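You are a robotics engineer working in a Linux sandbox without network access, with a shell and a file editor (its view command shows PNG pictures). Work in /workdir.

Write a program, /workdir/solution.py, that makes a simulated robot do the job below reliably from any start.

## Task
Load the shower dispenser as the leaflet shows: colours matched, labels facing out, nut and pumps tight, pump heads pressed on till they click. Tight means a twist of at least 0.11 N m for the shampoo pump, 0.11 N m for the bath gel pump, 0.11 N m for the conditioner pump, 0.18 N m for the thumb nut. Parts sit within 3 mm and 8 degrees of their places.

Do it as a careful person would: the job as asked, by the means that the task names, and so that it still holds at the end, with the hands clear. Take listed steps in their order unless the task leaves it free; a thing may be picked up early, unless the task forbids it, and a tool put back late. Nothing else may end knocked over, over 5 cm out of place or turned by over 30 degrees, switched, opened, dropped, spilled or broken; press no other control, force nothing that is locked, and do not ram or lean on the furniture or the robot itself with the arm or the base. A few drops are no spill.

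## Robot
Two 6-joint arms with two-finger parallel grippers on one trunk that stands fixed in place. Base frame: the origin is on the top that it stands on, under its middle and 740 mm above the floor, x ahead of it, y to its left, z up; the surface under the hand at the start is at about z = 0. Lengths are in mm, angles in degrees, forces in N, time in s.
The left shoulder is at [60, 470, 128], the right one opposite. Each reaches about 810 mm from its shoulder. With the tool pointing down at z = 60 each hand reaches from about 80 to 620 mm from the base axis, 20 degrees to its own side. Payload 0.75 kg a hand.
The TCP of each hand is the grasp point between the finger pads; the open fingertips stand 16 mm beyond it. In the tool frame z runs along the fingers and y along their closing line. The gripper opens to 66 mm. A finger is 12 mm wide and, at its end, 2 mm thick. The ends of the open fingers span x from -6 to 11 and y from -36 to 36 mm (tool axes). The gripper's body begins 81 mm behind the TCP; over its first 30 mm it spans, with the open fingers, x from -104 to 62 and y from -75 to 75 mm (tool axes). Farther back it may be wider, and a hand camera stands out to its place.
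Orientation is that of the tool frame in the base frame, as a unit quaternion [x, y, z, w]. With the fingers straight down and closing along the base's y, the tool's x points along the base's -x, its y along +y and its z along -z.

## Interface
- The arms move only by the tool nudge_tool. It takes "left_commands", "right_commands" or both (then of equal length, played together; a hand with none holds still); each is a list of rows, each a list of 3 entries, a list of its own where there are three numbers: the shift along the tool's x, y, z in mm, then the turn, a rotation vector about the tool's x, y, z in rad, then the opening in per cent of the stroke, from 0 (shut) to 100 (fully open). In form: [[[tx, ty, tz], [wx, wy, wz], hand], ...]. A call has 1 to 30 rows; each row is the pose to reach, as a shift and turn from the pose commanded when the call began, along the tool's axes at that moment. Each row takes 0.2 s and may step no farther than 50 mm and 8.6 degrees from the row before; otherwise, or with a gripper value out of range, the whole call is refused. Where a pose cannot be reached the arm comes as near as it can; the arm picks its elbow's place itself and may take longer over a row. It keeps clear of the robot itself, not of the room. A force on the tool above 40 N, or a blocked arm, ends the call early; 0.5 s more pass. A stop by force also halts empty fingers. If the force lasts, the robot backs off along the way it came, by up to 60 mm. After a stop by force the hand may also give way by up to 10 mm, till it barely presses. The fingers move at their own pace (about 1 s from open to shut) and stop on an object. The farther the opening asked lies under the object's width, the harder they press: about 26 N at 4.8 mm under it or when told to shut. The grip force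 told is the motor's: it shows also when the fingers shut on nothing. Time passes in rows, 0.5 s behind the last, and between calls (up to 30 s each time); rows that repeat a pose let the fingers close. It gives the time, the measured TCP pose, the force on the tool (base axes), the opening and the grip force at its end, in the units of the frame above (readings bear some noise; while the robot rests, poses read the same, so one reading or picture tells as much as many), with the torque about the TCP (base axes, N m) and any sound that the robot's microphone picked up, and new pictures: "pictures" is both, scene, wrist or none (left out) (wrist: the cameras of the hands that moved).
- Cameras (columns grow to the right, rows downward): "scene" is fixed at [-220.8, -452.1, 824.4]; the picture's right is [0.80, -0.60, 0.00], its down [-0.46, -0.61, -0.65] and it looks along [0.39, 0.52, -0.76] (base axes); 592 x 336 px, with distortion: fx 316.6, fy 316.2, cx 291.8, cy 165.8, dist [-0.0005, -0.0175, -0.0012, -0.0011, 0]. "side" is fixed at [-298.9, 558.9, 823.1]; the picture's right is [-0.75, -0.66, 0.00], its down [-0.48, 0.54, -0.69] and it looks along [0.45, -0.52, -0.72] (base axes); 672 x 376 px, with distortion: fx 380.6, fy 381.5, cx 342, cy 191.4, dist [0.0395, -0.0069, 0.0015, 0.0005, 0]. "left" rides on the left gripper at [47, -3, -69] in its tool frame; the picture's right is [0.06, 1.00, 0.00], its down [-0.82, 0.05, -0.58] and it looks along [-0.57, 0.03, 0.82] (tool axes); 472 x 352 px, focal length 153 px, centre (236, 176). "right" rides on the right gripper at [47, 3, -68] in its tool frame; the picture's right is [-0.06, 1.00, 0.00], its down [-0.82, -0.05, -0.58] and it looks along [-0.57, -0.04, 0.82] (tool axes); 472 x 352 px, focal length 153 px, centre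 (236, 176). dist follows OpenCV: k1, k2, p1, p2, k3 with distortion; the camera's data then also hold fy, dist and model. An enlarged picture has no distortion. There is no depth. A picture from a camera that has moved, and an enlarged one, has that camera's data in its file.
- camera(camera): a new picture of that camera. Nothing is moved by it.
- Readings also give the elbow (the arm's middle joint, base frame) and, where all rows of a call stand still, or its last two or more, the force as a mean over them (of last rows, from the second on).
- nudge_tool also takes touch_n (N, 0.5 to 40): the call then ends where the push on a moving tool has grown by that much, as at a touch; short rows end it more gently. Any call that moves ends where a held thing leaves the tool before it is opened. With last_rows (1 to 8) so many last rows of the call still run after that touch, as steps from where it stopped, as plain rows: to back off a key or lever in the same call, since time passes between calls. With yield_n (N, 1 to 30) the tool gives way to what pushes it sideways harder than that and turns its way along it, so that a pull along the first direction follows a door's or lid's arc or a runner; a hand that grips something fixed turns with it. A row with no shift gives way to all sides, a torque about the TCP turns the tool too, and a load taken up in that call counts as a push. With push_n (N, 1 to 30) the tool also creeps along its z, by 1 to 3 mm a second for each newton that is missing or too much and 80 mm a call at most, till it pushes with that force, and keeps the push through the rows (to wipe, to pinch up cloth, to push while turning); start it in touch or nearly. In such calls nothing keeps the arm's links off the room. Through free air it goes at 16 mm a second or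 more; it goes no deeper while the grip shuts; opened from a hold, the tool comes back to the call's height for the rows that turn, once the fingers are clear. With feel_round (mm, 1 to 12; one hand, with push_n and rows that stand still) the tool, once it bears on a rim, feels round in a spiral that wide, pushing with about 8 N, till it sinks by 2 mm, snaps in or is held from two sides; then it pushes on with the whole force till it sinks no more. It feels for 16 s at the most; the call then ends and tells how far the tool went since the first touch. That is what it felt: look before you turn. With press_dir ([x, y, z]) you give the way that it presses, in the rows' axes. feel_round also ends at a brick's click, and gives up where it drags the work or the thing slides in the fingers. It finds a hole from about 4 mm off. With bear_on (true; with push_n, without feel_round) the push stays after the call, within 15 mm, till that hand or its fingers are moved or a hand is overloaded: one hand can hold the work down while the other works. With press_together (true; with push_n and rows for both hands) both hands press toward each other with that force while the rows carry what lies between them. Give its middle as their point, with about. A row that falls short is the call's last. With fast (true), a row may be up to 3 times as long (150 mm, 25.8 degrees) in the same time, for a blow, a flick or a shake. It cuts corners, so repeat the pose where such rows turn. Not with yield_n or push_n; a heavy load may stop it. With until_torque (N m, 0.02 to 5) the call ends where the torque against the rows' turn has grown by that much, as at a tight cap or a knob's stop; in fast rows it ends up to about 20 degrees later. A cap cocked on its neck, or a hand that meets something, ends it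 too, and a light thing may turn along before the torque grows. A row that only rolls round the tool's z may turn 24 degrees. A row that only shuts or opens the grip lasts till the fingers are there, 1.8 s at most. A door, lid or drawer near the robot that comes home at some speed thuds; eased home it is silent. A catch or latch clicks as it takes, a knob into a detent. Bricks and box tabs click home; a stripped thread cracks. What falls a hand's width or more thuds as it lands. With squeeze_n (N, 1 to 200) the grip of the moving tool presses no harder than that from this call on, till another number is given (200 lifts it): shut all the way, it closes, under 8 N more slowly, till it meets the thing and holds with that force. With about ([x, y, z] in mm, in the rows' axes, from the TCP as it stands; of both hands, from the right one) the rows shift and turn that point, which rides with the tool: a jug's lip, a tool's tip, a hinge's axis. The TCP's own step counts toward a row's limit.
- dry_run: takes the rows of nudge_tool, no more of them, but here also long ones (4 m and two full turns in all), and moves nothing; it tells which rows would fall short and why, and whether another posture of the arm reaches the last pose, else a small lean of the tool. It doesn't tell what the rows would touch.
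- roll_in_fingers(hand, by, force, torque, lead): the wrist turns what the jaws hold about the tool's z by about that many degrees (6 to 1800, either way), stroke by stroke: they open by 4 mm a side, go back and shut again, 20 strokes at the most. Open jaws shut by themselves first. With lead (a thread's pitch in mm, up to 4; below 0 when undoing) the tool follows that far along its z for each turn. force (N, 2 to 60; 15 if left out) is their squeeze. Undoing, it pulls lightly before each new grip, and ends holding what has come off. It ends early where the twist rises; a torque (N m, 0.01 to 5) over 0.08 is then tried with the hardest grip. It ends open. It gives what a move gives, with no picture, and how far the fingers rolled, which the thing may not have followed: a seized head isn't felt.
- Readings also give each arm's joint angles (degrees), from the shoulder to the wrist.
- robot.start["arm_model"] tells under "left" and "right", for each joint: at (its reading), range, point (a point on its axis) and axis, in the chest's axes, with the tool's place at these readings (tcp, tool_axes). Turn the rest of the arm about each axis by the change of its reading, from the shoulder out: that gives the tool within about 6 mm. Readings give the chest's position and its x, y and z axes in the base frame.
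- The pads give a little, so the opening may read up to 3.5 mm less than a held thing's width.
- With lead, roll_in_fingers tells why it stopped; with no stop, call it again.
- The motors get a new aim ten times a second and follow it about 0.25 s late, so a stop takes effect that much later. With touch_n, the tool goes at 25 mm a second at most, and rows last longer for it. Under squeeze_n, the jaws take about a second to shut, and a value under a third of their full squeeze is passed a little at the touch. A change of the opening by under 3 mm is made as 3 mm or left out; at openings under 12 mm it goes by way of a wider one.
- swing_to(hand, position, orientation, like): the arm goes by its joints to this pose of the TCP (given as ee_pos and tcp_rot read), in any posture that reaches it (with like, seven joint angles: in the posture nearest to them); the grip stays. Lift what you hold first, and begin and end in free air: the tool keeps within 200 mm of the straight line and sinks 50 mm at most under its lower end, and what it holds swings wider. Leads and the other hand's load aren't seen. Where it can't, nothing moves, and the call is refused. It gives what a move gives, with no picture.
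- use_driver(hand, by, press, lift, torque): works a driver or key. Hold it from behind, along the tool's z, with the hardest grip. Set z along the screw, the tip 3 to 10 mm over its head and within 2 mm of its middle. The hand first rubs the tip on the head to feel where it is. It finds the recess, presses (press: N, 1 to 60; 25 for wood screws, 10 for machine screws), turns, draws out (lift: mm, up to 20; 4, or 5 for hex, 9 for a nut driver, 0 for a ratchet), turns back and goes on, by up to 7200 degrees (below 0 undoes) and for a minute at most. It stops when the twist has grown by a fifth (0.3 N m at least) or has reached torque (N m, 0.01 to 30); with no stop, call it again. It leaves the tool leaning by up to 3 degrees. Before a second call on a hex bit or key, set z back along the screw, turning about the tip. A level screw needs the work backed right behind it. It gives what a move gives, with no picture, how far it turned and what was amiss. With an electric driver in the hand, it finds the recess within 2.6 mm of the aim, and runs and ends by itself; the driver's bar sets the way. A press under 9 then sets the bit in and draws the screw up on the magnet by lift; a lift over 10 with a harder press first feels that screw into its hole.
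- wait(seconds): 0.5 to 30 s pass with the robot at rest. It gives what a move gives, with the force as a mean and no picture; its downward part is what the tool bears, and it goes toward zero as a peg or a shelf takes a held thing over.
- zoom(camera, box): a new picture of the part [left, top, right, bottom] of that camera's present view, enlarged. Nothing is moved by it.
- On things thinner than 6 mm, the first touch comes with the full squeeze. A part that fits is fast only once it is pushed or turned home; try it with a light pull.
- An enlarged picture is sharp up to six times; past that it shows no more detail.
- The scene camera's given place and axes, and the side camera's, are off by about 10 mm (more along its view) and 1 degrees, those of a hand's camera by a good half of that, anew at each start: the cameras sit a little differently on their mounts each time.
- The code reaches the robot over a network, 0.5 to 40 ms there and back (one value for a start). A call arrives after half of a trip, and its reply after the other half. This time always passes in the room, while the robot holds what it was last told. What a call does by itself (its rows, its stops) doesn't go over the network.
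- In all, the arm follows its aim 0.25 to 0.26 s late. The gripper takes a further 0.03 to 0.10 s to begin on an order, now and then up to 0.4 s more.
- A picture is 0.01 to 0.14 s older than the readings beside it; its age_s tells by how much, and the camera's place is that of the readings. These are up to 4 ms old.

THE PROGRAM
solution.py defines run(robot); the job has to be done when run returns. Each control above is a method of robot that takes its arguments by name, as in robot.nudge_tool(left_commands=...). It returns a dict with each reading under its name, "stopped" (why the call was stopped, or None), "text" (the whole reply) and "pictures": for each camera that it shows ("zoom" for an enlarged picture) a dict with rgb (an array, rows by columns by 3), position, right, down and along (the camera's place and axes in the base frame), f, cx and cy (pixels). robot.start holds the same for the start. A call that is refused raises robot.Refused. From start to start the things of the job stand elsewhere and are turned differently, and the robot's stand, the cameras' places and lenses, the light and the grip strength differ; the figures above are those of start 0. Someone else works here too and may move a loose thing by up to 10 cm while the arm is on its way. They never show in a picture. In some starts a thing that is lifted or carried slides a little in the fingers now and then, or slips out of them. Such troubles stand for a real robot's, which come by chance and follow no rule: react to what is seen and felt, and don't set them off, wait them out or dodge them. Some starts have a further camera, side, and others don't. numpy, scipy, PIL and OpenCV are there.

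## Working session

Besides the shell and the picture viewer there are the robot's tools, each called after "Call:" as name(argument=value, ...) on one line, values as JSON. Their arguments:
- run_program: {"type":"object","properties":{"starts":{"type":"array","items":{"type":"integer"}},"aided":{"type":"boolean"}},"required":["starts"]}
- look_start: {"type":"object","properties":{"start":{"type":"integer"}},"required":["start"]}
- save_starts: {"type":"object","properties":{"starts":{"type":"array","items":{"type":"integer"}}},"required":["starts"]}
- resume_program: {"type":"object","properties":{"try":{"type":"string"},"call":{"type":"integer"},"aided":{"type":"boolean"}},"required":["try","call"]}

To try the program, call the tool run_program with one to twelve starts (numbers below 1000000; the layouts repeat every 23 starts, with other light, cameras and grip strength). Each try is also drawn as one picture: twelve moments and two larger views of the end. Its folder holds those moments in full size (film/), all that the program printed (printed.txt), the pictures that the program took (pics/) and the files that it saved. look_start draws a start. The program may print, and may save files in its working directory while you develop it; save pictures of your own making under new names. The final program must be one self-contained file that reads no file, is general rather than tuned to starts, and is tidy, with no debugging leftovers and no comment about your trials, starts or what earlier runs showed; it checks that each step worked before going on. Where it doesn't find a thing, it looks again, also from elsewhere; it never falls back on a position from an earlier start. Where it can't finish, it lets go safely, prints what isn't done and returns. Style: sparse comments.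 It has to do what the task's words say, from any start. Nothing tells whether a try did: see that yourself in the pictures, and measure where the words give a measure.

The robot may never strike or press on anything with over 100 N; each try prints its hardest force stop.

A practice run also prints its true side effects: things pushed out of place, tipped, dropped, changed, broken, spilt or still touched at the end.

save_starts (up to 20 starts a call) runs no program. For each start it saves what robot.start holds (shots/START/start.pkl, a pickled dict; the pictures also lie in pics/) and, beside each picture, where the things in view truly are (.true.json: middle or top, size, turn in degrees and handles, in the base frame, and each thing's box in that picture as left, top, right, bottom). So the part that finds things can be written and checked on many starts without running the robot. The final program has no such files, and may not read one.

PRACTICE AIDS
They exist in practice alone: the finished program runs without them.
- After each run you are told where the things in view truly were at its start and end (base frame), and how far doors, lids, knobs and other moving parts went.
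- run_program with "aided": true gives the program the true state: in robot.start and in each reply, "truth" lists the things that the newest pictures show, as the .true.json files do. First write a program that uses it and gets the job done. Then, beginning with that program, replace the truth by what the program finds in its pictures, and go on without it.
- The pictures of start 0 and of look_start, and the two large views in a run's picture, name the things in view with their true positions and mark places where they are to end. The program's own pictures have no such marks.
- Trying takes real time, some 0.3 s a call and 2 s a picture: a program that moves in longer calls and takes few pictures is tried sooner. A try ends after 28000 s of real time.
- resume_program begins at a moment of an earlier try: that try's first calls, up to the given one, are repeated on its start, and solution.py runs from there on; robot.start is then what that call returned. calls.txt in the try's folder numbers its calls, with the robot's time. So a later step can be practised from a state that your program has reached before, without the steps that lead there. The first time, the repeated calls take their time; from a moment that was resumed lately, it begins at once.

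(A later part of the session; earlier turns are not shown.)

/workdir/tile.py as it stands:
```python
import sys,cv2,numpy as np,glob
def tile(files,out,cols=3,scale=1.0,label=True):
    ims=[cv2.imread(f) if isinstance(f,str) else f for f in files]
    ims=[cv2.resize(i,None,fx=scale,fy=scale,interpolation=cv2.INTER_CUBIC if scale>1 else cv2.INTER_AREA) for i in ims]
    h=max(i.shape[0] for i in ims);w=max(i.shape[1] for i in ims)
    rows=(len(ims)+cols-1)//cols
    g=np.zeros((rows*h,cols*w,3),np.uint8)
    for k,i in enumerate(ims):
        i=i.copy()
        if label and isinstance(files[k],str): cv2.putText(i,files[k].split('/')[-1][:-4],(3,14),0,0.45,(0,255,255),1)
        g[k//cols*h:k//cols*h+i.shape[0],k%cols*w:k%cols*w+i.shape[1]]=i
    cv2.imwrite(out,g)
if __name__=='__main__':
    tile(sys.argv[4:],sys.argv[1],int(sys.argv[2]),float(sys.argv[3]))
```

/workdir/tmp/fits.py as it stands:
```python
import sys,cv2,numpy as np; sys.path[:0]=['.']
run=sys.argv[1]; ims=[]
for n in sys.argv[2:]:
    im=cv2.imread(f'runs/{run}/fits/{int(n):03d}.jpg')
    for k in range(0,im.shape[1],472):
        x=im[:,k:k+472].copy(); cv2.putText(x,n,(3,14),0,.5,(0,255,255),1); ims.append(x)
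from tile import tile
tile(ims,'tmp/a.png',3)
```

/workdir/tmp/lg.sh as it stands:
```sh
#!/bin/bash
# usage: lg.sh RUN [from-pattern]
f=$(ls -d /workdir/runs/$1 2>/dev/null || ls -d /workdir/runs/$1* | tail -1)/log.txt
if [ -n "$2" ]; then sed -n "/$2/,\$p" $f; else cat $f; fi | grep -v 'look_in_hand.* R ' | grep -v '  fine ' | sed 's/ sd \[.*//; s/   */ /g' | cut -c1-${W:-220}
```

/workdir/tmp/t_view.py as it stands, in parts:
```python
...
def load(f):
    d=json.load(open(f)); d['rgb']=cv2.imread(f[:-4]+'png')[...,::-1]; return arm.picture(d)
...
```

```bash
cd /workdir; cat src/vis.py
```

```text
from geo import *


# ---------------------------------------------------------------- shapes

class Solid:
    """Convex piece. It hides what is behind it; with rim, its outline is an edge."""

    def __init__(self, points, rim=True):
        self.points, self.rim = np.asarray(points, float), rim
        self.planes = np.unique(ConvexHull(self.points).equations.round(4), axis=0)
        self.mid = (self.points.min(0) + self.points.max(0)) / 2
        self.radius = norm(self.points - self.mid, axis=1).max()

    def crossed(self, eye, P, grow):
        """Where the rays from the eye (0) to the points (1) enter it; inf if they miss."""
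        out = np.full(len(P), np.inf)
        d = P - eye
        near = norm(np.cross(d, self.mid - eye), axis=1) < (self.radius + grow + 1) * norm(d, axis=1)
        if near.any():
            rate = d[near] @ self.planes[:, :3].T
            t = (grow - self.planes[:, :3] @ eye - self.planes[:, 3]) / np.where(abs(rate) < 1e-9, 1e-9, rate)
            enter, leave = np.where(rate < -1e-9, t, 0).max(1), np.where(rate >= -1e-9, t, np.inf).min(1)
            out[near] = np.where(enter < leave, enter, np.inf)
        return out


class Shape:
    """Convex pieces and sharp edges; an edge is (from, to, normal of each face, outline only). A plate may have holes."""

    def __init__(self, solids, edges=(), holes=()):
        self.solids, self.holes = solids, holes
        self.edges = np.array([np.hstack(e) for e in edges]).reshape(-1, 13)
        self.points = np.vstack([s.points for s in solids])

    def distance(self, P, within=30):
        """At most the distance of each point from the shape; below zero inside it."""
        out = np.full(len(P), np.inf)
        for s in self.solids:
            d = norm(P - s.mid, axis=1) - s.radius
            near = d < within
            d[near] = np.maximum(d[near], (P[near] @ s.planes[:, :3].T + s.planes[:, 3]).max(1))
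            out = np.minimum(out, d)
        return out

    def cloud(self, count, near=-np.inf, far=0.0):
        """Scattered points at a distance between near and far."""
        pad = np.array([far, far, 0])
        P = np.random.default_rng(0).uniform(self.points.min(0) - pad, self.points.max(0) + pad, (20 * count, 3))
        d = self.distance(P)
        return P[(d > near) & (d < far)][:count]


def ring(r, z, at=(0, 0), n=32):
    a = np.arange(n) * 2 * np.pi / n
    r = r * (1 + np.pi ** 2 / 3 / n ** 2)
    return np.c_[at[0] + r * np.cos(a), at[1] + r * np.sin(a), np.full(n, z)]


def oblong(x0, x1, y0, y1, z, r=0.0):
    a = np.linspace(0, np.pi / 2, 4 if r else 1)
    corners = [(x1 - r, y1 - r), (x0 + r, y1 - r), (x0 + r, y0 + r), (x1 - r, y0 + r)]
    return np.array([(x + r * np.cos(b), y + r * np.sin(b), z)
                     for k, (x, y) in enumerate(corners) for b in a + k * np.pi / 2])


def turned(profile, at=(0, 0), rim=True):
    return Solid(np.vstack([ring(r, z, at) for r, z in profile]), rim)


def block(x0, x1, y0, y1, z0, z1, r=0.0, rim=True):
    return Solid(np.vstack([oblong(x0, x1, y0, y1, z, r) for z in (z0, z1)]), rim)


def border(loop, first=(0, 1), second=(1, 0), outline=False):
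    """Edges of a level loop (anticlockwise); each face's normal is given as (outward, up)."""
    edges = []
    for a, b in zip(loop, np.roll(loop, -1, 0)):
        out = np.cross(b - a, [0, 0, 1]) / norm(b - a)
        edges.append((a, b, *(n[0] * out + [0, 0, n[1]] for n in (first, second)), outline))
    return edges


class Thing:
    def __init__(self, shape, T, tint=None):
        self.shape, self.T, self.tint = shape, T, tint

    def at(self, T):
        return Thing(self.shape, T, self.tint)

    def corners(self):
        return apply(self.T, self.shape.points)

    def hides(self, eye, P, grow):
        Ti = inv(self.T)
        eye, P = apply(Ti, eye), apply(Ti, P)
        hidden = np.min([s.crossed(eye, P, grow) for s in self.shape.solids], 0) < 1
        for at, r in self.shape.holes:
            t = np.minimum((np.unique(self.shape.points[:, 2])[:, None] - eye[2]) / np.minimum(P[:, 2] - eye[2], -1e-3), 1)
            hidden &= (norm(eye[:2] + t[..., None] * (P - eye)[:, :2] - at, axis=2) > r - grow).any(0)
        return hidden

    def distance(self, P):
        return self.shape.distance(apply(inv(self.T), P)).min()


# ---------------------------------------------------------------- pictures

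def table_colour(images):
    """Log red/green, green/blue and brightness of the commonest light colour."""
    c = np.log(np.concatenate([cv2.blur(np.float32(im), (3, 3))[:150:2, ::2].reshape(-1, 3) for im in images]) + 4)
    c = np.c_[c[:, 0] - c[:, 1], c[:, 1] - c[:, 2], c.max(1)]
    c = c[c[:, 2] > np.percentile(c[:, 2], 45)]
    usual = np.median(c, 0)
    return np.median(c[norm(c[:, :2] - usual[:2], axis=1) < 0.08], 0)


def edge_field(rgb, blur):
    """Edge directions as doubled angles, so that dark-to-light and light-to-dark add up."""
    grey = np.log(cv2.GaussianBlur(rgb.mean(2), (0, 0), 0.7) + 25)
    g = cv2.Sobel(grey, cv2.CV_32F, 1, 0) + 1j * cv2.Sobel(grey, cv2.CV_32F, 0, 1)
    g = g * g / (abs(g) ** 2 + 0.1)
    return cv2.GaussianBlur(np.float32(np.dstack([g.real, g.imag])), (0, 0), blur)


class Picture:
    def __init__(self, data, table=(0.07, 0.19, 4.9)):
        self.rgb = np.asarray(data['rgb'], np.float32)
        self.h, self.w = self.rgb.shape[:2]
        self.f, self.centre = data['f'], np.array([data['cx'], data['cy']]) - 0.5
        self.T = pose(data['position'], Rotation.from_matrix(np.c_[data['right'], data['down'], data['along']]).as_matrix())
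        self.table, self.masks = table, {}

    @property
    def eye(self):
        return self.T[:3, 3]

    def project(self, P):
        c = apply(inv(self.T), P)
        return self.centre + self.f * c[..., :2] / np.maximum(c[..., 2:], 1)

    def ray(self, uv):
        uv = (np.asarray(uv, float) - self.centre) / self.f
        return np.concatenate([uv, np.ones_like(uv[..., :1])], -1) @ self.T[:3, :3].T

    def on_level(self, uv, z):
        d = self.ray(uv)
        return self.eye + d * (z - self.eye[2]) / np.minimum(d[..., 2:], -1e-3)

    def inside(self, uv, margin=2):
        return (uv >= margin).all(-1) & (uv[..., 0] < self.w - 1 - margin) & (uv[..., 1] < self.h - 1 - margin)

    def sample(self, image, uv):
        uv = np.asarray(uv, np.float32)
        return cv2.remap(image, uv[..., 0], uv[..., 1], cv2.INTER_LINEAR, borderMode=cv2.BORDER_REPLICATE)

    def chroma(self):
        """Log red/green, green/blue and brightness, each against the table's."""
        if 'chroma' not in self.masks:
            c = np.log(cv2.GaussianBlur(self.rgb, (0, 0), 0.8) + 4)
            self.masks['chroma'] = (c[..., 0] - c[..., 1] - float(self.table[0]), c[..., 1] - c[..., 2] - float(self.table[1]),
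                                    c.max(2) - float(self.table[2]))
        return self.masks['chroma']

    def mask(self, tint):
        if tint not in self.masks:
            a, b, light = self.chroma()
            redder = a - 0.28 * np.minimum(b, 1)
            self.masks[tint] = np.float32({
                'green': lambda: ramp(0.35 * b - a, 0.06, 0.3) * ramp(-a, 0, 0.06) * ramp(b, -0.05, 0.1),
                'orange': lambda: ramp(a + 0.35 * b, 0.1, 0.6) * ramp(b, 0, 0.12) * ramp(redder, 0, 0.08),
                'pink': lambda: ramp(a, 0.08, 0.3) * ramp(0.3 * a - b, 0, 0.1),
                'brass': lambda: ramp(b, 0.15, 0.55) * ramp(a, -0.05, 0) * ramp(-redder, -0.09, -0.02),
                'wood': lambda: ramp(a, 0.06, 0.15) * ramp(b, 0.05, 0.15) * ramp(-b, -0.6, -0.4),
                'black': lambda: 0.45 * ramp(-light, 0.3, 1.6) * ramp(-b, -0.6, -0.4) + 0.55 * ramp(-np.hypot(a, b + 0.15), -0.5, -0.3)
                * np.maximum(ramp(-b, 0.04, 0.13) * ramp(-a, -0.12, -0.05) * ramp(-light, 0, 0.4), ramp(-light, 1, 1.4)),
            }[tint]())
        return self.masks[tint]


# ---------------------------------------------------------------- fitting shapes to pictures

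def outline(thing, pic, others=(), step=4.0):
    """Visible edge points of a thing, their normals in the picture, and which border on the background."""
    shape, eye = thing.shape, apply(inv(thing.T), pic.eye)
    e = shape.edges
    first, second = (((eye - e[:, :3]) * e[:, k:k + 3]).sum(1) > 0 for k in (6, 9))
    keep = np.where(e[:, 12] > 0, first != second, first | second)
    A, B, outer = [e[keep, :3]], [e[keep, 3:6]], [e[keep, 12] > 0]
    away = [e[keep, 6:9] + e[keep, 9:12]]
    for s in shape.solids:
        P = apply(thing.T, s.points)
        if s.rim and ((P - pic.eye) @ pic.T[:3, 2]).min() > 5:
            loop = s.points[cv2.convexHull(np.float32(pic.project(P)), returnPoints=False)[:, 0]]
            A, B = A + [loop], B + [np.roll(loop, -1, 0)]
            outer, away = outer + [np.ones(len(loop), bool)], away + [(loop + B[-1]) / 2 - s.mid]
    A, B, outer, away = (np.concatenate(x) for x in (A, B, outer, away))
    a, b = pic.project(apply(thing.T, A)), pic.project(apply(thing.T, B))
    length = np.minimum(norm(b - a, axis=1), 900)
    ends = np.cumsum(length)
    if not len(ends) or ends[-1] < 2 * step:
        return np.zeros((0, 3)), np.zeros((0, 2)), np.zeros(0, bool)
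    along = np.arange(step / 2, ends[-1], step)
    i = np.searchsorted(ends, along)
    Q = B[i] + (A[i] - B[i]) * ((ends[i] - along) / length[i])[:, None]
    P = apply(thing.T, Q)
    uv = pic.project(P)
    normal = (b - a)[i][:, ::-1] * [1, -1] / norm((b - a)[i], axis=1)[:, None]
    side = (pic.project(apply(thing.T, Q + 0.01 * away[i])) - uv) * normal
    normal *= np.where(side.sum(1) < 0, -1, 1)[:, None]
    ok = pic.inside(uv, 4) & ((P - pic.eye) @ pic.T[:3, 2] > 10)
    P, Q, normal, outer = P[ok], Q[ok], normal[ok], outer[i][ok]
    ok = np.ones(len(P), bool)
    if len(P) and not shape.holes:
        enter = np.min([s.crossed(eye, Q, -0.3) for s in shape.solids], 0)
        ok, outer = enter > 1, outer & np.isinf(enter)
    for other in others:
        if ok.any():
            ok[ok] = ~other.hides(pic.eye, P[ok], 0.7)
    return P[ok], normal[ok], outer[ok]


def pixel_rates(pic, P, pivot):
    """Change of each point's pixel with a shift and turn about the pivot: n x 2 x 6."""
    c = apply(inv(pic.T), P)
    R = pic.T[:3, :3].T
    G = pic.f / c[:, 2, None, None] * (R[None, :2] - (c[:, :2] / c[:, 2:])[:, :, None] * R[None, 2:])
    return np.concatenate([G, np.cross((P - pivot)[:, None], G)], 2)


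def edge_peaks(pic, uv, normal, outer, tint, reach):
    """The likeliest edges across each point: their offsets and weights, n x 4."""
    s = np.arange(-reach - 1, reach + 1.01, 0.5)
    line = uv[:, None] + s[None, :, None] * normal[:, None]
    along = normal[:, None, ::-1] * [1, -1]
    c = sum(pic.sample(pic.rgb, line + k * along) for k in (-1.3, 0, 1.3)) / 3
    c = cv2.GaussianBlur(c, (7, 1), 1.0)
    g = norm(c[:, 2:] - c[:, :-2], axis=2)
    lo, mid, hi = g[:, :-2], g[:, 1:-1], g[:, 2:]
    s = s[2:-2]
    contrast = mid / (30 + c[:, 2:-2].mean(2))
    weight = ramp(contrast, 0.025, 0.16) * (mid > lo) * (mid >= hi)
    if tint:
        within, beyond = (pic.sample(pic.mask(tint), line[:, 2:-2] + k * normal[:, None]) for k in (-2.5, 2.5))
        ends = 2 * ramp(within - beyond, 0.05, 0.45) * (1 - 0.7 * ramp(beyond, 0.45, 0.85))
        weight = weight * (0.03 + np.where(outer[:, None], ends, 0.6 * np.maximum(within, beyond)))
    offset = s + 0.25 * (hi - lo) / np.maximum(2 * mid - lo - hi, 1e-3)
    best = np.argsort(-weight * np.exp(-0.5 * (s / reach) ** 2), 1)[:, :4]
    return np.take_along_axis(offset, best, 1), np.take_along_axis(weight, best, 1)


class Fit:
    """move: correction of the things; cov: its covariance at the pivot; share: part of the edges found."""

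    def __init__(self, x, pivot, cov, info, share, count):
        self.x, self.pivot, self.cov, self.info, self.share, self.count = x, pivot, cov, info, share, count
        self.move = motion(x, pivot)


def rough_fit(things, pics, cov, pivot, others=(), tries=300):
    """Search the whole spread for the move that best lays the outlines round their colour."""
    rng = np.random.default_rng(0)
    x, scatter = np.zeros(6), np.linalg.cholesky(cov)
    prior, best = np.linalg.inv(cov), 0.0
    for stage in range(4):
        trials = x + np.vstack([np.zeros(6), rng.normal(size=(tries, 6)) @ scatter.T])
        R = Rotation.from_rotvec(trials[:, 3:]).as_matrix()
        score, count = np.zeros(len(trials)), 0
        D = motion(x, pivot)
        for pic in pics:
            for thing in things:
                P, normal, outer = outline(thing.at(D @ thing.T), pic, others, 5.0)
                keep = np.flatnonzero(outer | (thing.tint is None))
                keep = keep[::1 + len(keep) // 160]
                if len(keep) < 5:
                    continue
                P, normal = apply(inv(D), P[keep]), normal[keep]
                uv = pic.project((P - pivot) @ R.transpose(0, 2, 1) + pivot + trials[:, None, :3])
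                blur = float(np.clip(0.3 * norm(uv.std(0), axis=1).mean(), 1.2, 0.25 * norm(uv[0].std(0)) + 1.2))
                if thing.tint:
                    m = cv2.GaussianBlur(pic.mask(thing.tint), (0, 0), blur)
                    score += (pic.sample(m, uv - 1.5 * blur * normal) - pic.sample(m, uv + 1.5 * blur * normal)).sum(1)
                else:
                    doubled = np.c_[normal[:, 0] ** 2 - normal[:, 1] ** 2, 2 * normal.prod(1)]
                    score += 2 * (pic.sample(edge_field(pic.rgb, 0.5 * blur), uv) * doubled).sum((1, 2))
                count += len(keep)
        if not count:
            return np.zeros(6), 0.0
        score = score / count - 0.004 * ((trials @ prior) * trials).sum(1)
        elite = trials[np.argsort(-score)[:12]]
        x, best = elite[:3].mean(0) if stage else elite[0], score.max()
        scatter = np.linalg.cholesky(0.8 * np.cov(elite.T) + 0.12 * scatter @ scatter.T)
    return x, best


def fit(things, pics, cov, pivot=None, others=(), rough=False, width=None):
    """Move a rigid group of things so that its edges lie on those in the pictures."""
    pivot = things[0].T[:3, 3].copy() if pivot is None else np.asarray(pivot, float)
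    x = rough_fit(things, pics, cov, pivot, others)[0] if rough else np.zeros(6)
    prior = np.linalg.inv(cov)
    info, share, count = np.zeros((6, 6)), 0.0, 0
    for stage in range(3):
        D = motion(x, pivot)
        group = [t.at(D @ t.T) for t in things]
        rows = []
        for pic in pics:
            for t in group:
                P, normal, outer = outline(t, pic, [o for o in group if o is not t] + list(others))
                if len(P):
                    J = np.einsum('nk,nkj->nj', normal, pixel_rates(pic, P, pivot + x[:3]))
                    if width is None:
                        width = 3.0 if rough else float(np.clip(np.sqrt(((J @ cov) * J).sum(1)).mean(), 1.5, 12))
                    rows.append((J, *edge_peaks(pic, pic.project(P), normal, outer, t.tint, int(2.5 * width) + 2)))
        if not rows:
            return Fit(np.zeros(6), pivot, cov, np.zeros((6, 6)), 0.0, 0)
        J, offset, weight = (np.concatenate(v) for v in zip(*rows))
        count, dx = len(J), np.zeros(6)
        last = max(1.0, 0.45 * width) if stage < 2 else 0.8
        for sigma in np.geomspace(width, last, 8):
            miss = offset - (J @ dx)[:, None]
            w = weight * np.exp(-0.5 * (miss / sigma) ** 2)
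            w = w / (w.sum(1, keepdims=True) + 0.08) / (1 + count / 150)
            info = (J.T * w.sum(1)) @ J
            dx += np.linalg.solve(info + prior, J.T @ (w * miss).sum(1) - prior @ (x + dx))
        share = float((((abs(offset - (J @ dx)[:, None]) < 1.5) * weight).max(1) > 0.1).mean())
        x = np.r_[x[:3] + dx[:3], rotvec(rot(dx[3:]) @ rot(x[3:]))]
        width = max(1.3, last)
    return Fit(x, pivot, np.linalg.inv(info + prior), info, share, count)


def refit(things, pics, near, wide, pivot, others):
    """Fit things that are most likely near their given pose, but may have moved."""
    close, far = fit(things, pics, near, pivot, others), fit(things, pics, wide, pivot, others, True)
    return far if far.share > close.share + 0.06 else close
```

```bash
cd /workdir; W=200 tmp/lg.sh 036_start10 | grep -n -E "relay|plan_to_seat|> do |> bring|recover|Trouble|==" | head -60; cat runs/036_start10/printed.txt | head -30
```

```text
55: 74 71.2 == checkpoint survey call 74
56: 74 71.2 > do conditioner bottle
58: 74 71.2 > bring conditioner bottle
65: 81 79.4 < plan_to_seat {0.3, right, {T([-0. -2.4 96. ] y90 l180), 42, 8, T([0. 0. 0.] y0 l0)}, T([0. 0. 0.] y0 l0)}
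106: 123 110.0 == done conditioner bottle
107: 123 110.0 == checkpoint bottle_pink call 123
108: 123 110.0 > do bath gel bottle
110: 123 110.0 > bring bath gel bottle
117: 130 114.1 < plan_to_seat {7.6, right, {T([ 0. 0.5 96.3] y90 l160), 42, 8, T([0. 0. 0.] y0 l0)}, T([0. 0. 0.] y0 l0)}
158: 175 145.1 == done bath gel bottle
159: 175 145.1 == checkpoint bottle_orange call 175
160: 175 145.1 > do shampoo bottle
162: 175 145.1 > bring shampoo bottle
169: 182 148.8 < plan_to_seat {0.4, right, {T([-0. -2.4 96. ] y90 l180), 42, 8, T([0. 0. 0.] y0 l0)}, T([0. 0. 0.] y0 l0)}
214: 231 182.0 == done shampoo bottle
215: 231 182.0 == checkpoint bottle_green call 231
216: 231 182.0 > do yoke
218: 231 182.0 > bring yoke
223: 237 186.7 < plan_to_seat {4.6, right, {T([-0. 28.6 16. ] y90 l180), 40, 14, T([0. 0. 0.] y0 l0)}, T([0. 0. 0.] y0 l0)}
265: 282 221.2 == done yoke
266: 282 221.2 == checkpoint yoke_black call 282
267: 282 221.2 > do nut
269: 282 221.2 > bring nut
275: 290 231.4 < plan_to_seat {5.0, left, {T([-2.1 -1.2 18. ] y30 l180), 26.4, 8, T([0. 0. 0.] y0 l0)}, T([0. 0. 0.] y-30 l0)}
373: 423 387.0 == done nut
374: 423 387.0 == checkpoint nut_brass call 423
375: 423 387.0 > do shampoo pump
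377: 423 387.0 > bring shampoo pump
382: 427 391.4 < plan_to_seat None
383: 427 391.4 > relay shampoo pump
384: 427 391.4 > recover shampoo pump no hand can bring the shampoo pump to its place
387: 429 397.1 > bring shampoo pump
392: 433 398.9 < plan_to_seat None
393: 433 398.9 > relay shampoo pump
394: 437 398.9 < plan_to_seat {4.8, right, {T([-1.2 -2.1 19.5] y60 l180), 31, 9, T([0. 0. 0.] y0 l0)}, T([0. 0. 0.] y15 l0)}
410: 458 426.5 > recover shampoo pump the left arm was stopped: stopped in row 9 (left hand): the force on the tool passed its l
414: 461 429.7 > bring shampoo pump
419: 467 440.2 > recover shampoo pump the shampoo pump is not where it was
422: 469 442.8 > bring shampoo pump
436: 497 498.8 > recover shampoo pump the shampoo pump is not where it was
439: 499 500.9 > bring shampoo pump
442: 503 507.9 > recover shampoo pump the right arm was stopped: stopped in row 13 (right hand): the arm was blocked (hand on so
445: 505 510.0 > bring shampoo pump
447: 507 512.9 > recover shampoo pump the right arm was stopped: stopped in row 7 (right hand): the force on the tool passed its
450: 509 515.0 > bring shampoo pump
452: 511 517.0 > recover shampoo pump the right arm was stopped: stopped in row 2 (right hand): the force on the tool passed its
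455: 513 519.1 > bring shampoo pump
459: j.do(p); j.done.append(p); log('== done',p.name); CK and checkpoint(j,p.sort+'_'+p.tint)
465: raise Trouble(f'the {part.name} could not be fitted')
466:arm.Trouble: the shampoo pump could not be fitted
no hand can bring the shampoo pump to its place; trying again
the left arm was stopped: stopped in row 9 (left hand): the force on the tool passed its limit at 40 N (the readings are from after the stop); the commanded pose is now the measured one; trying again
the shampoo pump is not where it was; trying again
the shampoo pump is not where it was; trying again
the right arm was stopped: stopped in row 13 (right hand): the arm was blocked (hand on something outside); the commanded pose is now the measured one; trying again
the right arm was stopped: stopped in row 7 (right hand): the force on the tool passed its limit at 40 N (the readings are from after the stop); the commanded pose is now the measured one; trying again
the right arm was stopped: stopped in row 2 (right hand): the force on the tool passed its limit at 40 N (the readings are from after the stop); the commanded pose is now the measured one; trying again
the right arm was stopped: stopped in row 2 (right hand): the force on the tool passed its limit at 40 N (the readings are from after the stop); the commanded pose is now the measured one; trying again
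y: r=f(self,*a,**k)
           ~^^^^^^^^^^^^^
  File "/workdir/src/job.py", line 470, in do
    raise Trouble(f'the {part.name} could not be fitted')
arm.Trouble: the shampoo pump could not be fitted
 real 665 in calls 537 18:21:24
```

```bash
cd /workdir; W=200 tmp/lg.sh 036_start7 "> do yoke" | head -70; cat runs/036_start7/printed.txt | head -30; cat tmp/calls.py
```

```text
1005 698.2 > do yoke
1005 698.2 > load yoke
1005 698.2 > bring yoke
1005 698.2 > inspect yoke
1007 707.1 < go left T([-61.5 146.6 193.1] y44 l180) q[111. -3. 99. -0. 83. -26.]
1008 707.1 fit#378 look black R 0.86 n359 [-3.4 -3.5 0.4 | -0.6 -12.6 -1.2]
1009 707.1 fit#379 look black 0.83 n380 [-0.1 0.1 0.3 | -0.1 -0.9 0.0]
1033 707.1 < plan_to_seat None
1033 707.1 > relay yoke
1037 707.1 < plan_to_seat {4.9, right, {T([ -0. -31.1 16.2] y-90 l170), 40, 14, T([0. 0. 0.] y0 l0)}, T([0. 0. 0.] y0 l0)}
1037 707.1 > take left yoke {T([ -0. -33.4 16. ] y90 l180), 40, 14, T([0. 0. 0.] y0 l0)}
1039 711.0 < go left T([-31.1 151. 60.7] y86 l166) q[113. 7. 117. -14. 63. 27.]
1040 711.0 fit#380 look black 0.75 n365 [1.8 -1.7 -0.6 | 0.1 1.5 0.3]
1041 711.8 < settle True [-0.5 -1.1 1.6 | -0.3 0.1 0.1]
1042 711.8 fit#381 look black 0.77 n368 [0.4 -0.3 -1.2 | 0.1 0.5 0.2]
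1044 713.5 < settle True [0.5 -1.3 -0.3 | -0.3 0.3 0.6]
1045 713.5 fit#382 look black 0.72 n386 [-0.3 -0.5 0.9 | -0.0 -0.2 -0.3]
1053 719.3 < settle False [-0.0 -1.7 0.6 | -0.3 0.1 0.4]
1054 720.2 < set_opening 46.0 -> 45.4 0N
1060 724.6 < settle False [1.2 0.7 -4.2 | 0.0 0.1 0.7]
1061 725.5 < set_opening 0.0 -> 38.9 28N
1063 726.8 fit#383 look_in_hand black 0.94 n345 [-0.6 1.1 3.7 | 0.1 -0.1 -1.4]
1063 726.8 > set_down left T([ 60. 160. 0.] y0 l0)
1065 730.7 < go left T([ 60. 124.7 56.6] y90 l179) q[ 90. 7. 117. -1. 57. 1.]
1066 730.7 fit#385 look_in_hand black 0.90 n328 [-0.0 0.0 0.0 | -4.1 0.2 -0.2]
1067 731.6 < settle True [0.4 -0.2 1.4 | 0.0 0.0 0.3]
1072 735.5 < settle False [0.4 2.2 -3.2 | 0.5 0.1 0.0]
1073 736.9 > let_go left
1075 738.7 < set_opening 48.0 -> 47.9 0N
1076 739.8 > inspect yoke
1078 741.7 < go left T([ 62.5 103.5 186.7] y90 l180) q[89. 1. 96. 0. 82. -1.]
1079 741.7 fit#387 look black R 0.83 n313 [0.6 -2.4 13.0 | 8.1 1.4 -0.1]
1080 741.7 fit#388 look black 0.83 n331 [0.1 -0.0 1.0 | 0.7 1.0 0.1]
1090 741.7 < plan_to_seat None
1090 741.7 > relay yoke
1091 741.7 < plan_to_seat {4.9, right, {T([ -0. -31.1 16.2] y-90 l170), 40, 14, T([0. 0. 0.] y0 l0)}, T([0. 0. 0.] y0 l0)}
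1091 741.7 > take left yoke {T([ -0. -33.4 16. ] y90 l180), 40, 14, T([0. 0. 0.] y0 l0)}
1093 744.8 < go left T([ 61.3 122.5 65.1] y90 l171) q[ 89. 12. 108. 2. 69. -2.]
1094 744.8 fit#389 look black 0.86 n364 [-0.1 -1.3 -1.6 | -0.5 -1.3 -0.1]
1095 745.6 < settle True [-0.3 -1.3 1.9 | -0.3 -0.2 -0.1]
1096 745.6 fit#390 look black 0.85 n371 [0.1 -0.0 -0.5 | 0.2 -0.0 -0.2]
1097 746.7 < settle True [-0.2 -1.0 1.5 | -0.5 -0.1 -0.2]
1098 746.7 fit#391 look black 0.75 n385 [-0.0 0.1 0.6 | -0.0 0.3 0.2]
1100 748.2 < settle True [0.5 0.0 -0.7 | 0.2 0.2 -0.0]
1101 749.1 < set_opening 46.0 -> 45.9 0N
1104 751.4 < settle True [-0.6 0.4 -0.4 | 0.4 0.2 0.1]
1105 752.9 < set_opening 0.0 -> 38.9 28N
1107 754.0 fit#392 look_in_hand black 0.93 n347 [0.1 -0.2 3.4 | -0.9 -0.8 0.9]
1107 754.0 > set_down left T([ 60. 160. 0.] y0 l0)
1109 755.8 < go left T([ 60.3 125.5 53.7] y90 l180) q[ 90. 7. 117. 0. 57. -1.]
1110 755.8 fit#394 look_in_hand black 0.92 n341 [0.0 -0.0 0.1 | -0.1 -0.1 0.0]
1111 756.6 < settle True [0.1 -0.5 -0.4 | 0.1 -0.0 -0.1]
1116 760.6 < settle False [0.6 1.8 -5.1 | 0.3 0.1 -0.1]
1117 762.1 > let_go left
1119 764.1 < set_opening 48.0 -> 47.9 0N
1120 765.2 > inspect yoke
1122 767.2 < go left T([ 62.5 103.5 186.7] y90 l180) q[90. 2. 96. -0. 82. -0.]
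1123 767.2 fit#396 look black R 0.86 n315 [1.0 -4.5 12.4 | 7.6 0.7 -0.4]
1124 767.2 fit#397 look black 0.79 n331 [-0.0 0.0 0.1 | 0.1 0.0 0.0]
1132 767.2 < plan_to_seat None
1132 767.2 > relay yoke
1133 767.2 < plan_to_seat {4.9, right, {T([ -0. -31.1 16.2] y-90 l170), 40, 14, T([0. 0. 0.] y0 l0)}, T([0. 0. 0.] y0 l0)}
1133 767.2 > take left yoke {T([ 0. -28.5 16. ] y90 l160), 40, 14, T([0. 0. 0.] y0 l0)}
1135 770.3 < go left T([ 61.2 125.6 64.7] y90 l168) q[ 89. -1. 126. 1. 43. -2.]
1136 770.3 fit#398 look black 0.09 n408 [2.9 -1.3 1.5 | -0.7 0.0 -1.7]
1136 770.3 > recover yoke the yoke is not where it was
1137 771.1 < set_opening 55.9 -> 55.9 0N
1138 772.4 > load yoke
1138 772.4 > bring yoke
1140 774.5 < go left T([ 63.7 99.4 241.7] y90 l180) q[89. 2. 85. -0. 93. -0.]
the bath gel bottle does not go in; trying again
the label of the shampoo bottle does not face out; trying again
the label of the shampoo bottle does not face out; trying again
the label of the shampoo bottle does not face out; trying again
the shampoo bottle is not on its seat; trying again
the label of the shampoo bottle does not face out; trying again
the label of the shampoo bottle does not face out; trying again
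the yoke is not where it was; trying again
no hand can bring the yoke to its place; trying again
the left arm was stopped: out of reach; trying again
no hand can bring the yoke to its place; trying again
no hand can bring the yoke to its place; trying again
no hand can bring the yoke to its place; trying again
no hand can bring the yoke to its place; trying again
no hand can bring the yoke to its place; trying again
g
    try: r=f(self,*a,**k)
           ~^^^^^^^^^^^^^
  File "/workdir/src/job.py", line 470, in do
    raise Trouble(f'the {part.name} could not be fitted')
arm.Trouble: the yoke could not be fitted
 real 1616 in calls 1389 18:21:23
import pickle,sys,numpy as np
np.set_printoptions(suppress=True,linewidth=220,precision=2)
run,a,b=sys.argv[1],int(sys.argv[2]),int(sys.argv[3])
for n,f,k,r in pickle.load(open(f'/workdir/runs/{run}/calls.pkl','rb')):
    if a<=n<=b and f not in('zoom','camera'):
        s='left' if 'left_commands' in k or k.get('hand')=='left' else 'right'; rows=k.get(s+'_commands',[])
        print(n,f[:5],len(rows),rows and (np.round(rows[-1][0],1).tolist(),round(rows[-1][2])),r[s+'_ee_pos'],r[s+'_joint angles'],'F',r[s+'_ft_force'],r[s+'_torque'],r[s+'_opening'],(r['stopped'] or '')[11:17],r.get('heard') or '')
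```

```bash
cd /workdir; ls runs/036_start7 | head -30; ls runs/036_start7/film | head -20; W=200 tmp/lg.sh 036_start7 | grep -E "spot|survey" | head -20; python tmp/t_plan.py 7 10
```

```text
calls.pkl
calls.txt
ck_bottle_green.pkl
ck_bottle_orange.pkl
ck_bottle_pink.pkl
ck_survey.pkl
film
film.png
fits
log.txt
pics
printed.txt
solution.py
00_0s.png
01_49s.png
02_96s.png
03_154s.png
04_237s.png
05_325s.png
06_496s.png
07_643s.png
08_794s.png
09_977s.png
10_1141s.png
11_1372s.png
 0 0.0 > survey
 75 78.7 < spot shampoo bottle T([183.2 198.6 -0.6] y-162 l0)
 75 78.7 < spot bath gel bottle T([116.7 125. 2.3] y-120 l0)
 75 78.7 < spot conditioner bottle T([264.7 215.1 -0.2] y9 l0)
 75 78.7 < spot shampoo pump T([ 228.1 -378.6 114.3] y-31 l0)
 75 78.7 < spot bath gel pump T([ 227.6 -254. 114.1] y53 l0)
 75 78.7 < spot conditioner pump T([ 228.2 -316.5 115.1] y-16 l0)
 75 78.7 < spot yoke T([-22.4 187.4 6.4] y-3 l0)
 75 78.7 < spot shampoo head T([ 53.8 -185.8 0.9] y-4 l0)
 75 78.7 < spot bath gel head T([ 29.3 -283.8 2.2] y-3 l0)
 75 78.7 < spot conditioner head T([ 62.9 -234.5 1. ] y-6 l0)
 75 78.7 < spot nut T([ 9.6 -114.9 0.3] y-106 l0)
 75 78.7 == checkpoint survey call 75
1147 779.4 < spot yoke T([ 94.3 143.2 9. ] y-4 l0)
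7 Pb:l19/3 Ob:l0/4 Gb:l0/0 By:l0/4 Bn:r0/6 Gp:r10/11 Op:r0/9 Pp:r0/9 Gh:r0/1 Oh:r0/1 Ph:r0/1 17s
10 Pb:r0/0 Ob:r10/7 Gb:r0/0 By:r0/5 Bn:l0/5 Gp:l27/19 Op:l19/14 Pp:l0/9 Gh:r10/2 Oh:l10/3 Ph:l0/1 16s
```

```bash
cd /workdir; python tmp/fits.py 036_start7 378 383 387 388
```

```text
(no output)
```

View /workdir/tmp/a.png

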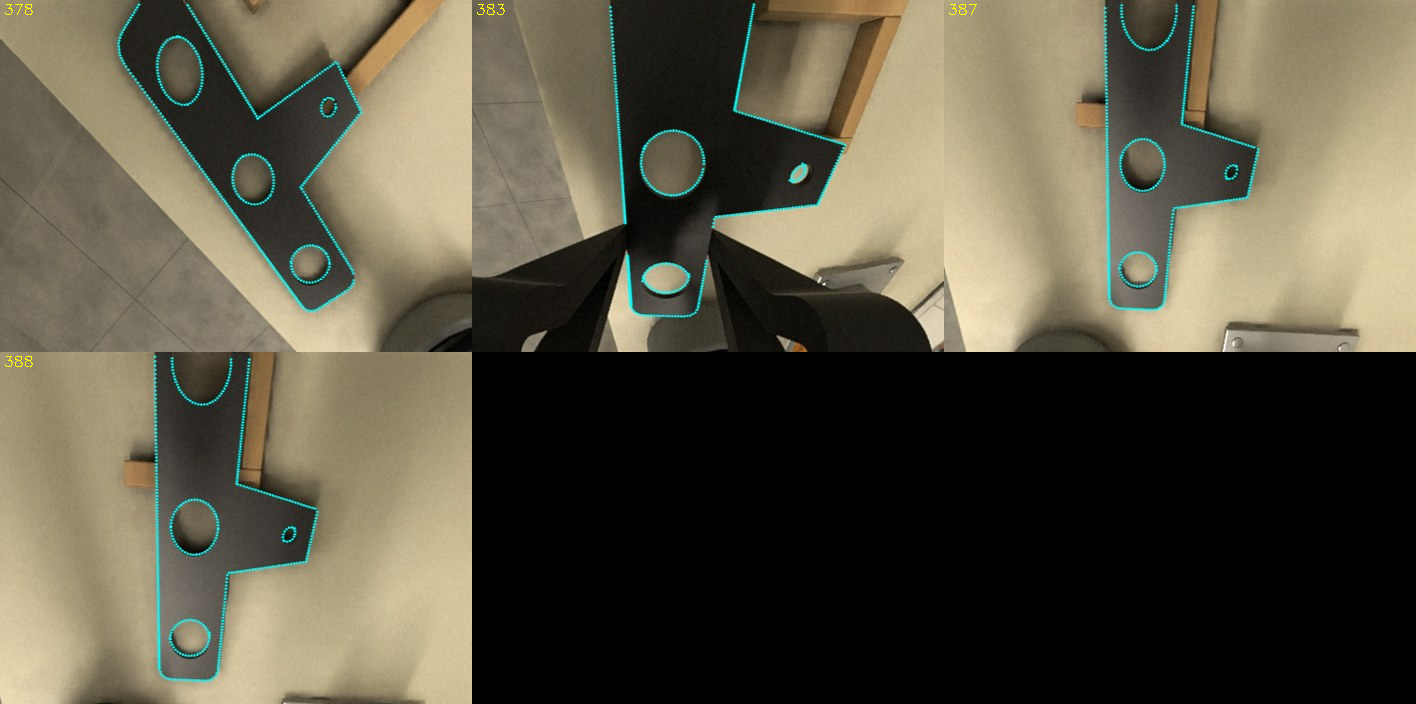

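View /workdir/runs/036_start7/film.png

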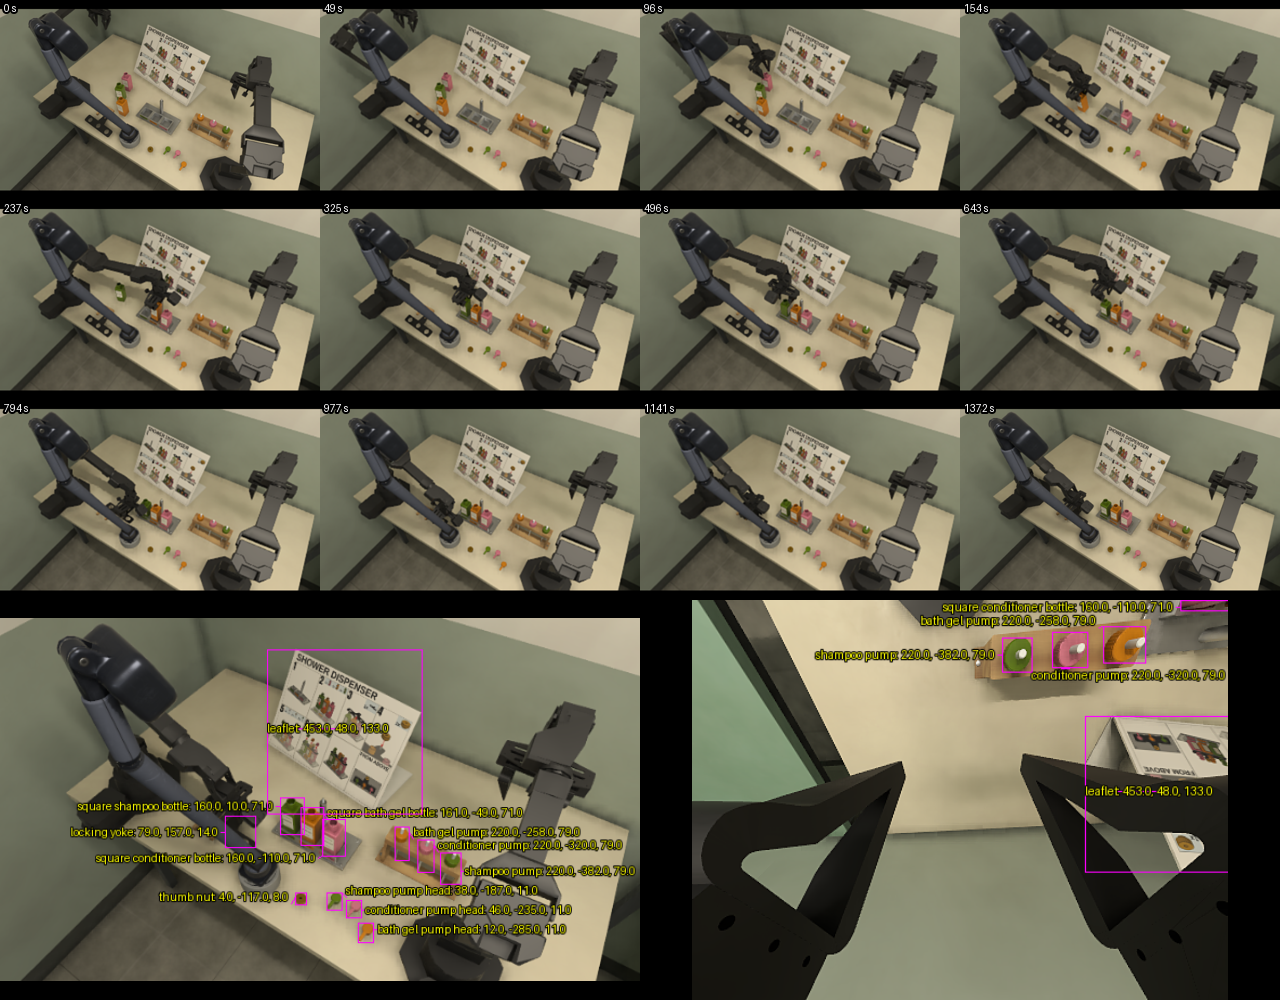

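```bash
cd /workdir; cat > tmp/dr.py <<'E'
import pickle,sys
run,a,b=sys.argv[1],int(sys.argv[2]),int(sys.argv[3])
for n,f,k,r in pickle.load(open(f'/workdir/runs/{run}/calls.pkl','rb')):
    if a<=n<=b and f=='dry_run':
        rows=list(k.values())[0]
        print(n,list(k)[0][:5],len(rows),r['text'][:int(sys.argv[4]) if len(sys.argv)>4 else 600].replace('\n',' | '))
E
python tmp/dr.py 036_start7 1010 1016; python tmp/dr.py 036_start7 1034 1037;  python tmp/dr.py 036_start10 423 440; W=200 tmp/lg.sh 036_start10 "> do shampoo pump" | head -45
```

```text
1010 left_ 8 every row is in reach
1011 left_ 10 left hand would fall short: row 2, 3, 4, 5, 6, 7, 8, 9, 10 (row 2: the arm would meet the robot's body; short by 24.0 mm and 4.0 degrees; another posture of the arm reaches the last pose)
1012 left_ 8 every row is in reach
1013 left_ 10 left hand would fall short: row 2, 3, 4, 5, 6, 7, 8, 9, 10 (row 2: the arm would meet the robot's body; short by 22.0 mm and 4.0 degrees; another posture of the arm reaches the last pose)
1014 left_ 8 every row is in reach
1015 left_ 11 left hand would fall short: row 2, 3, 4, 5, 6, 7, 8, 9, 10, 11 (row 2: the arm would meet the robot's body; short by 20.0 mm and 3.0 degrees; another posture of the arm reaches the last pose)
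1016 left_ 9 every row is in reach
1034 left_ 8 every row is in reach
1035 left_ 9 every row is in reach
1036 right 22 every row is in reach
1037 right 15 every row is in reach
434 left_ 9 every row is in reach
435 left_ 10 every row is in reach
436 right 16 every row is in reach
437 right 14 every row is in reach
 423 387.0 > do shampoo pump
 423 387.0 > load shampoo pump
 423 387.0 > bring shampoo pump
 423 387.0 > inspect shampoo pump
 425 391.4 < go left T([ 91.1 238.2 270.9] y96 l180) q[ 82. -23. 105. -0. 99. -2.]
 426 391.4 fit#135 look green R 0.98 n342 [0.0 0.1 -4.8 | -0.1 -0.0 1.7]
 427 391.4 fit#136 look green 0.98 n342 [0.0 -0.0 -0.4 | -0.0 -0.0 0.0]
 427 391.4 < plan_to_seat None
 427 391.4 > relay shampoo pump
 427 391.4 > recover shampoo pump no hand can bring the shampoo pump to its place
 428 396.0 < set_opening 65.9 -> 65.9 0N
 429 397.1 > load shampoo pump
 429 397.1 > bring shampoo pump
 429 397.1 > inspect shampoo pump
 431 398.9 < go left T([ 91.1 238.3 265.7] y96 l180) q[ 82. -24. 106. 0. 97. -2.]
 432 398.9 fit#137 look green R 0.98 n349 [0.0 0.2 0.3 | -0.0 -0.0 1.0]
 433 398.9 fit#138 look green 0.97 n351 [0.0 -0.0 0.0 | -0.0 -0.0 0.1]
 433 398.9 < plan_to_seat None
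 433 398.9 > relay shampoo pump
 437 398.9 < plan_to_seat {4.8, right, {T([-1.2 -2.1 19.5] y60 l180), 31, 9, T([0. 0. 0.] y0 l0)}, T([0. 0. 0.] y15 l0)}
 437 398.9 > take left shampoo pump {T([-2.4 0. 19.5] y-0 l180), 31, 9, T([0. 0. 0.] y0 l0)}
 439 408.9 < go left T([ 81.2 283.1 169.2] y143 l180) q[ 84. -33. 131. -0. 81. 47.]
 440 408.9 fit#139 look green 0.94 n395 [0.5 0.4 0.3 | -0.0 -0.1 3.1]
 441 409.8 < settle True [-0.8 -0.3 1.1 | -0.3 -0.1 -0.0]
 442 409.8 fit#140 look green 0.99 n413 [0.2 0.2 0.0 | 0.0 -0.0 1.6]
 443 410.9 < settle True [-0.6 -1.3 1.9 | -0.5 -0.1 0.2]
 444 410.9 fit#141 look green 0.92 n389 [-0.1 0.2 -0.0 | 0.0 -0.0 0.0]
 450 415.6 < settle False [0.6 0.1 -0.5 | 0.9 -0.1 0.0]
 451 416.5 < set_opening 0.0 -> 29.8 30N
 453 418.7 fit#142 look_in_hand green 0.93 n376 [0.4 -0.2 0.8 | -0.6 0.2 -0.1]
 453 418.7 > set_down left T([260. 0. 0.] y120 l0)
 455 423.0 < go left T([260.8 -1.2 134.1] y120 l179) q[66. 32. 61. 1. 86. 6.]
 456 423.0 fit#144 look_in_hand green 0.94 n373 [-0.0 0.1 0.0 | 0.1 0.1 0.0]
 457 423.9 < settle True [0.1 0.2 1.4 | -0.0 -0.1 0.2]
 458 426.5 ! nudge_tool stopped in row 9 (left hand): the force on the tool passed its limit at 40 N (the readings ['stops so far: 1, the hardest at 40 N']
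 458 426.5 > recover shampoo pump the left arm was stopped: stopped in row 9 (left hand): the force on the tool passed its l
 459 427.2 < set_opening 0.0 -> 11.4 30N
 460 428.4 < set_opening 39.0 -> 39.4 0N
 461 429.7 > load shampoo pump
 461 429.7 > bring shampoo pump
 461 429.7 > inspect shampoo pump
 464 435.6 < go left T([290. 450. 320.] y180 l180) q[ 5. -22. 94. -0. 107. 5.]
 466 440.2 < go right T([290.8 22.7 160.7] y-114 l180) q[ 65. 44. 35. -0. 101. -1.]
 467 440.2 fit#146 look green R 0.00 n360 [1.8 -0.5 0.0 | 0.0 -0.0 0.0]
 467 440.2 > recover shampoo pump the shampoo pump is not where it was
```

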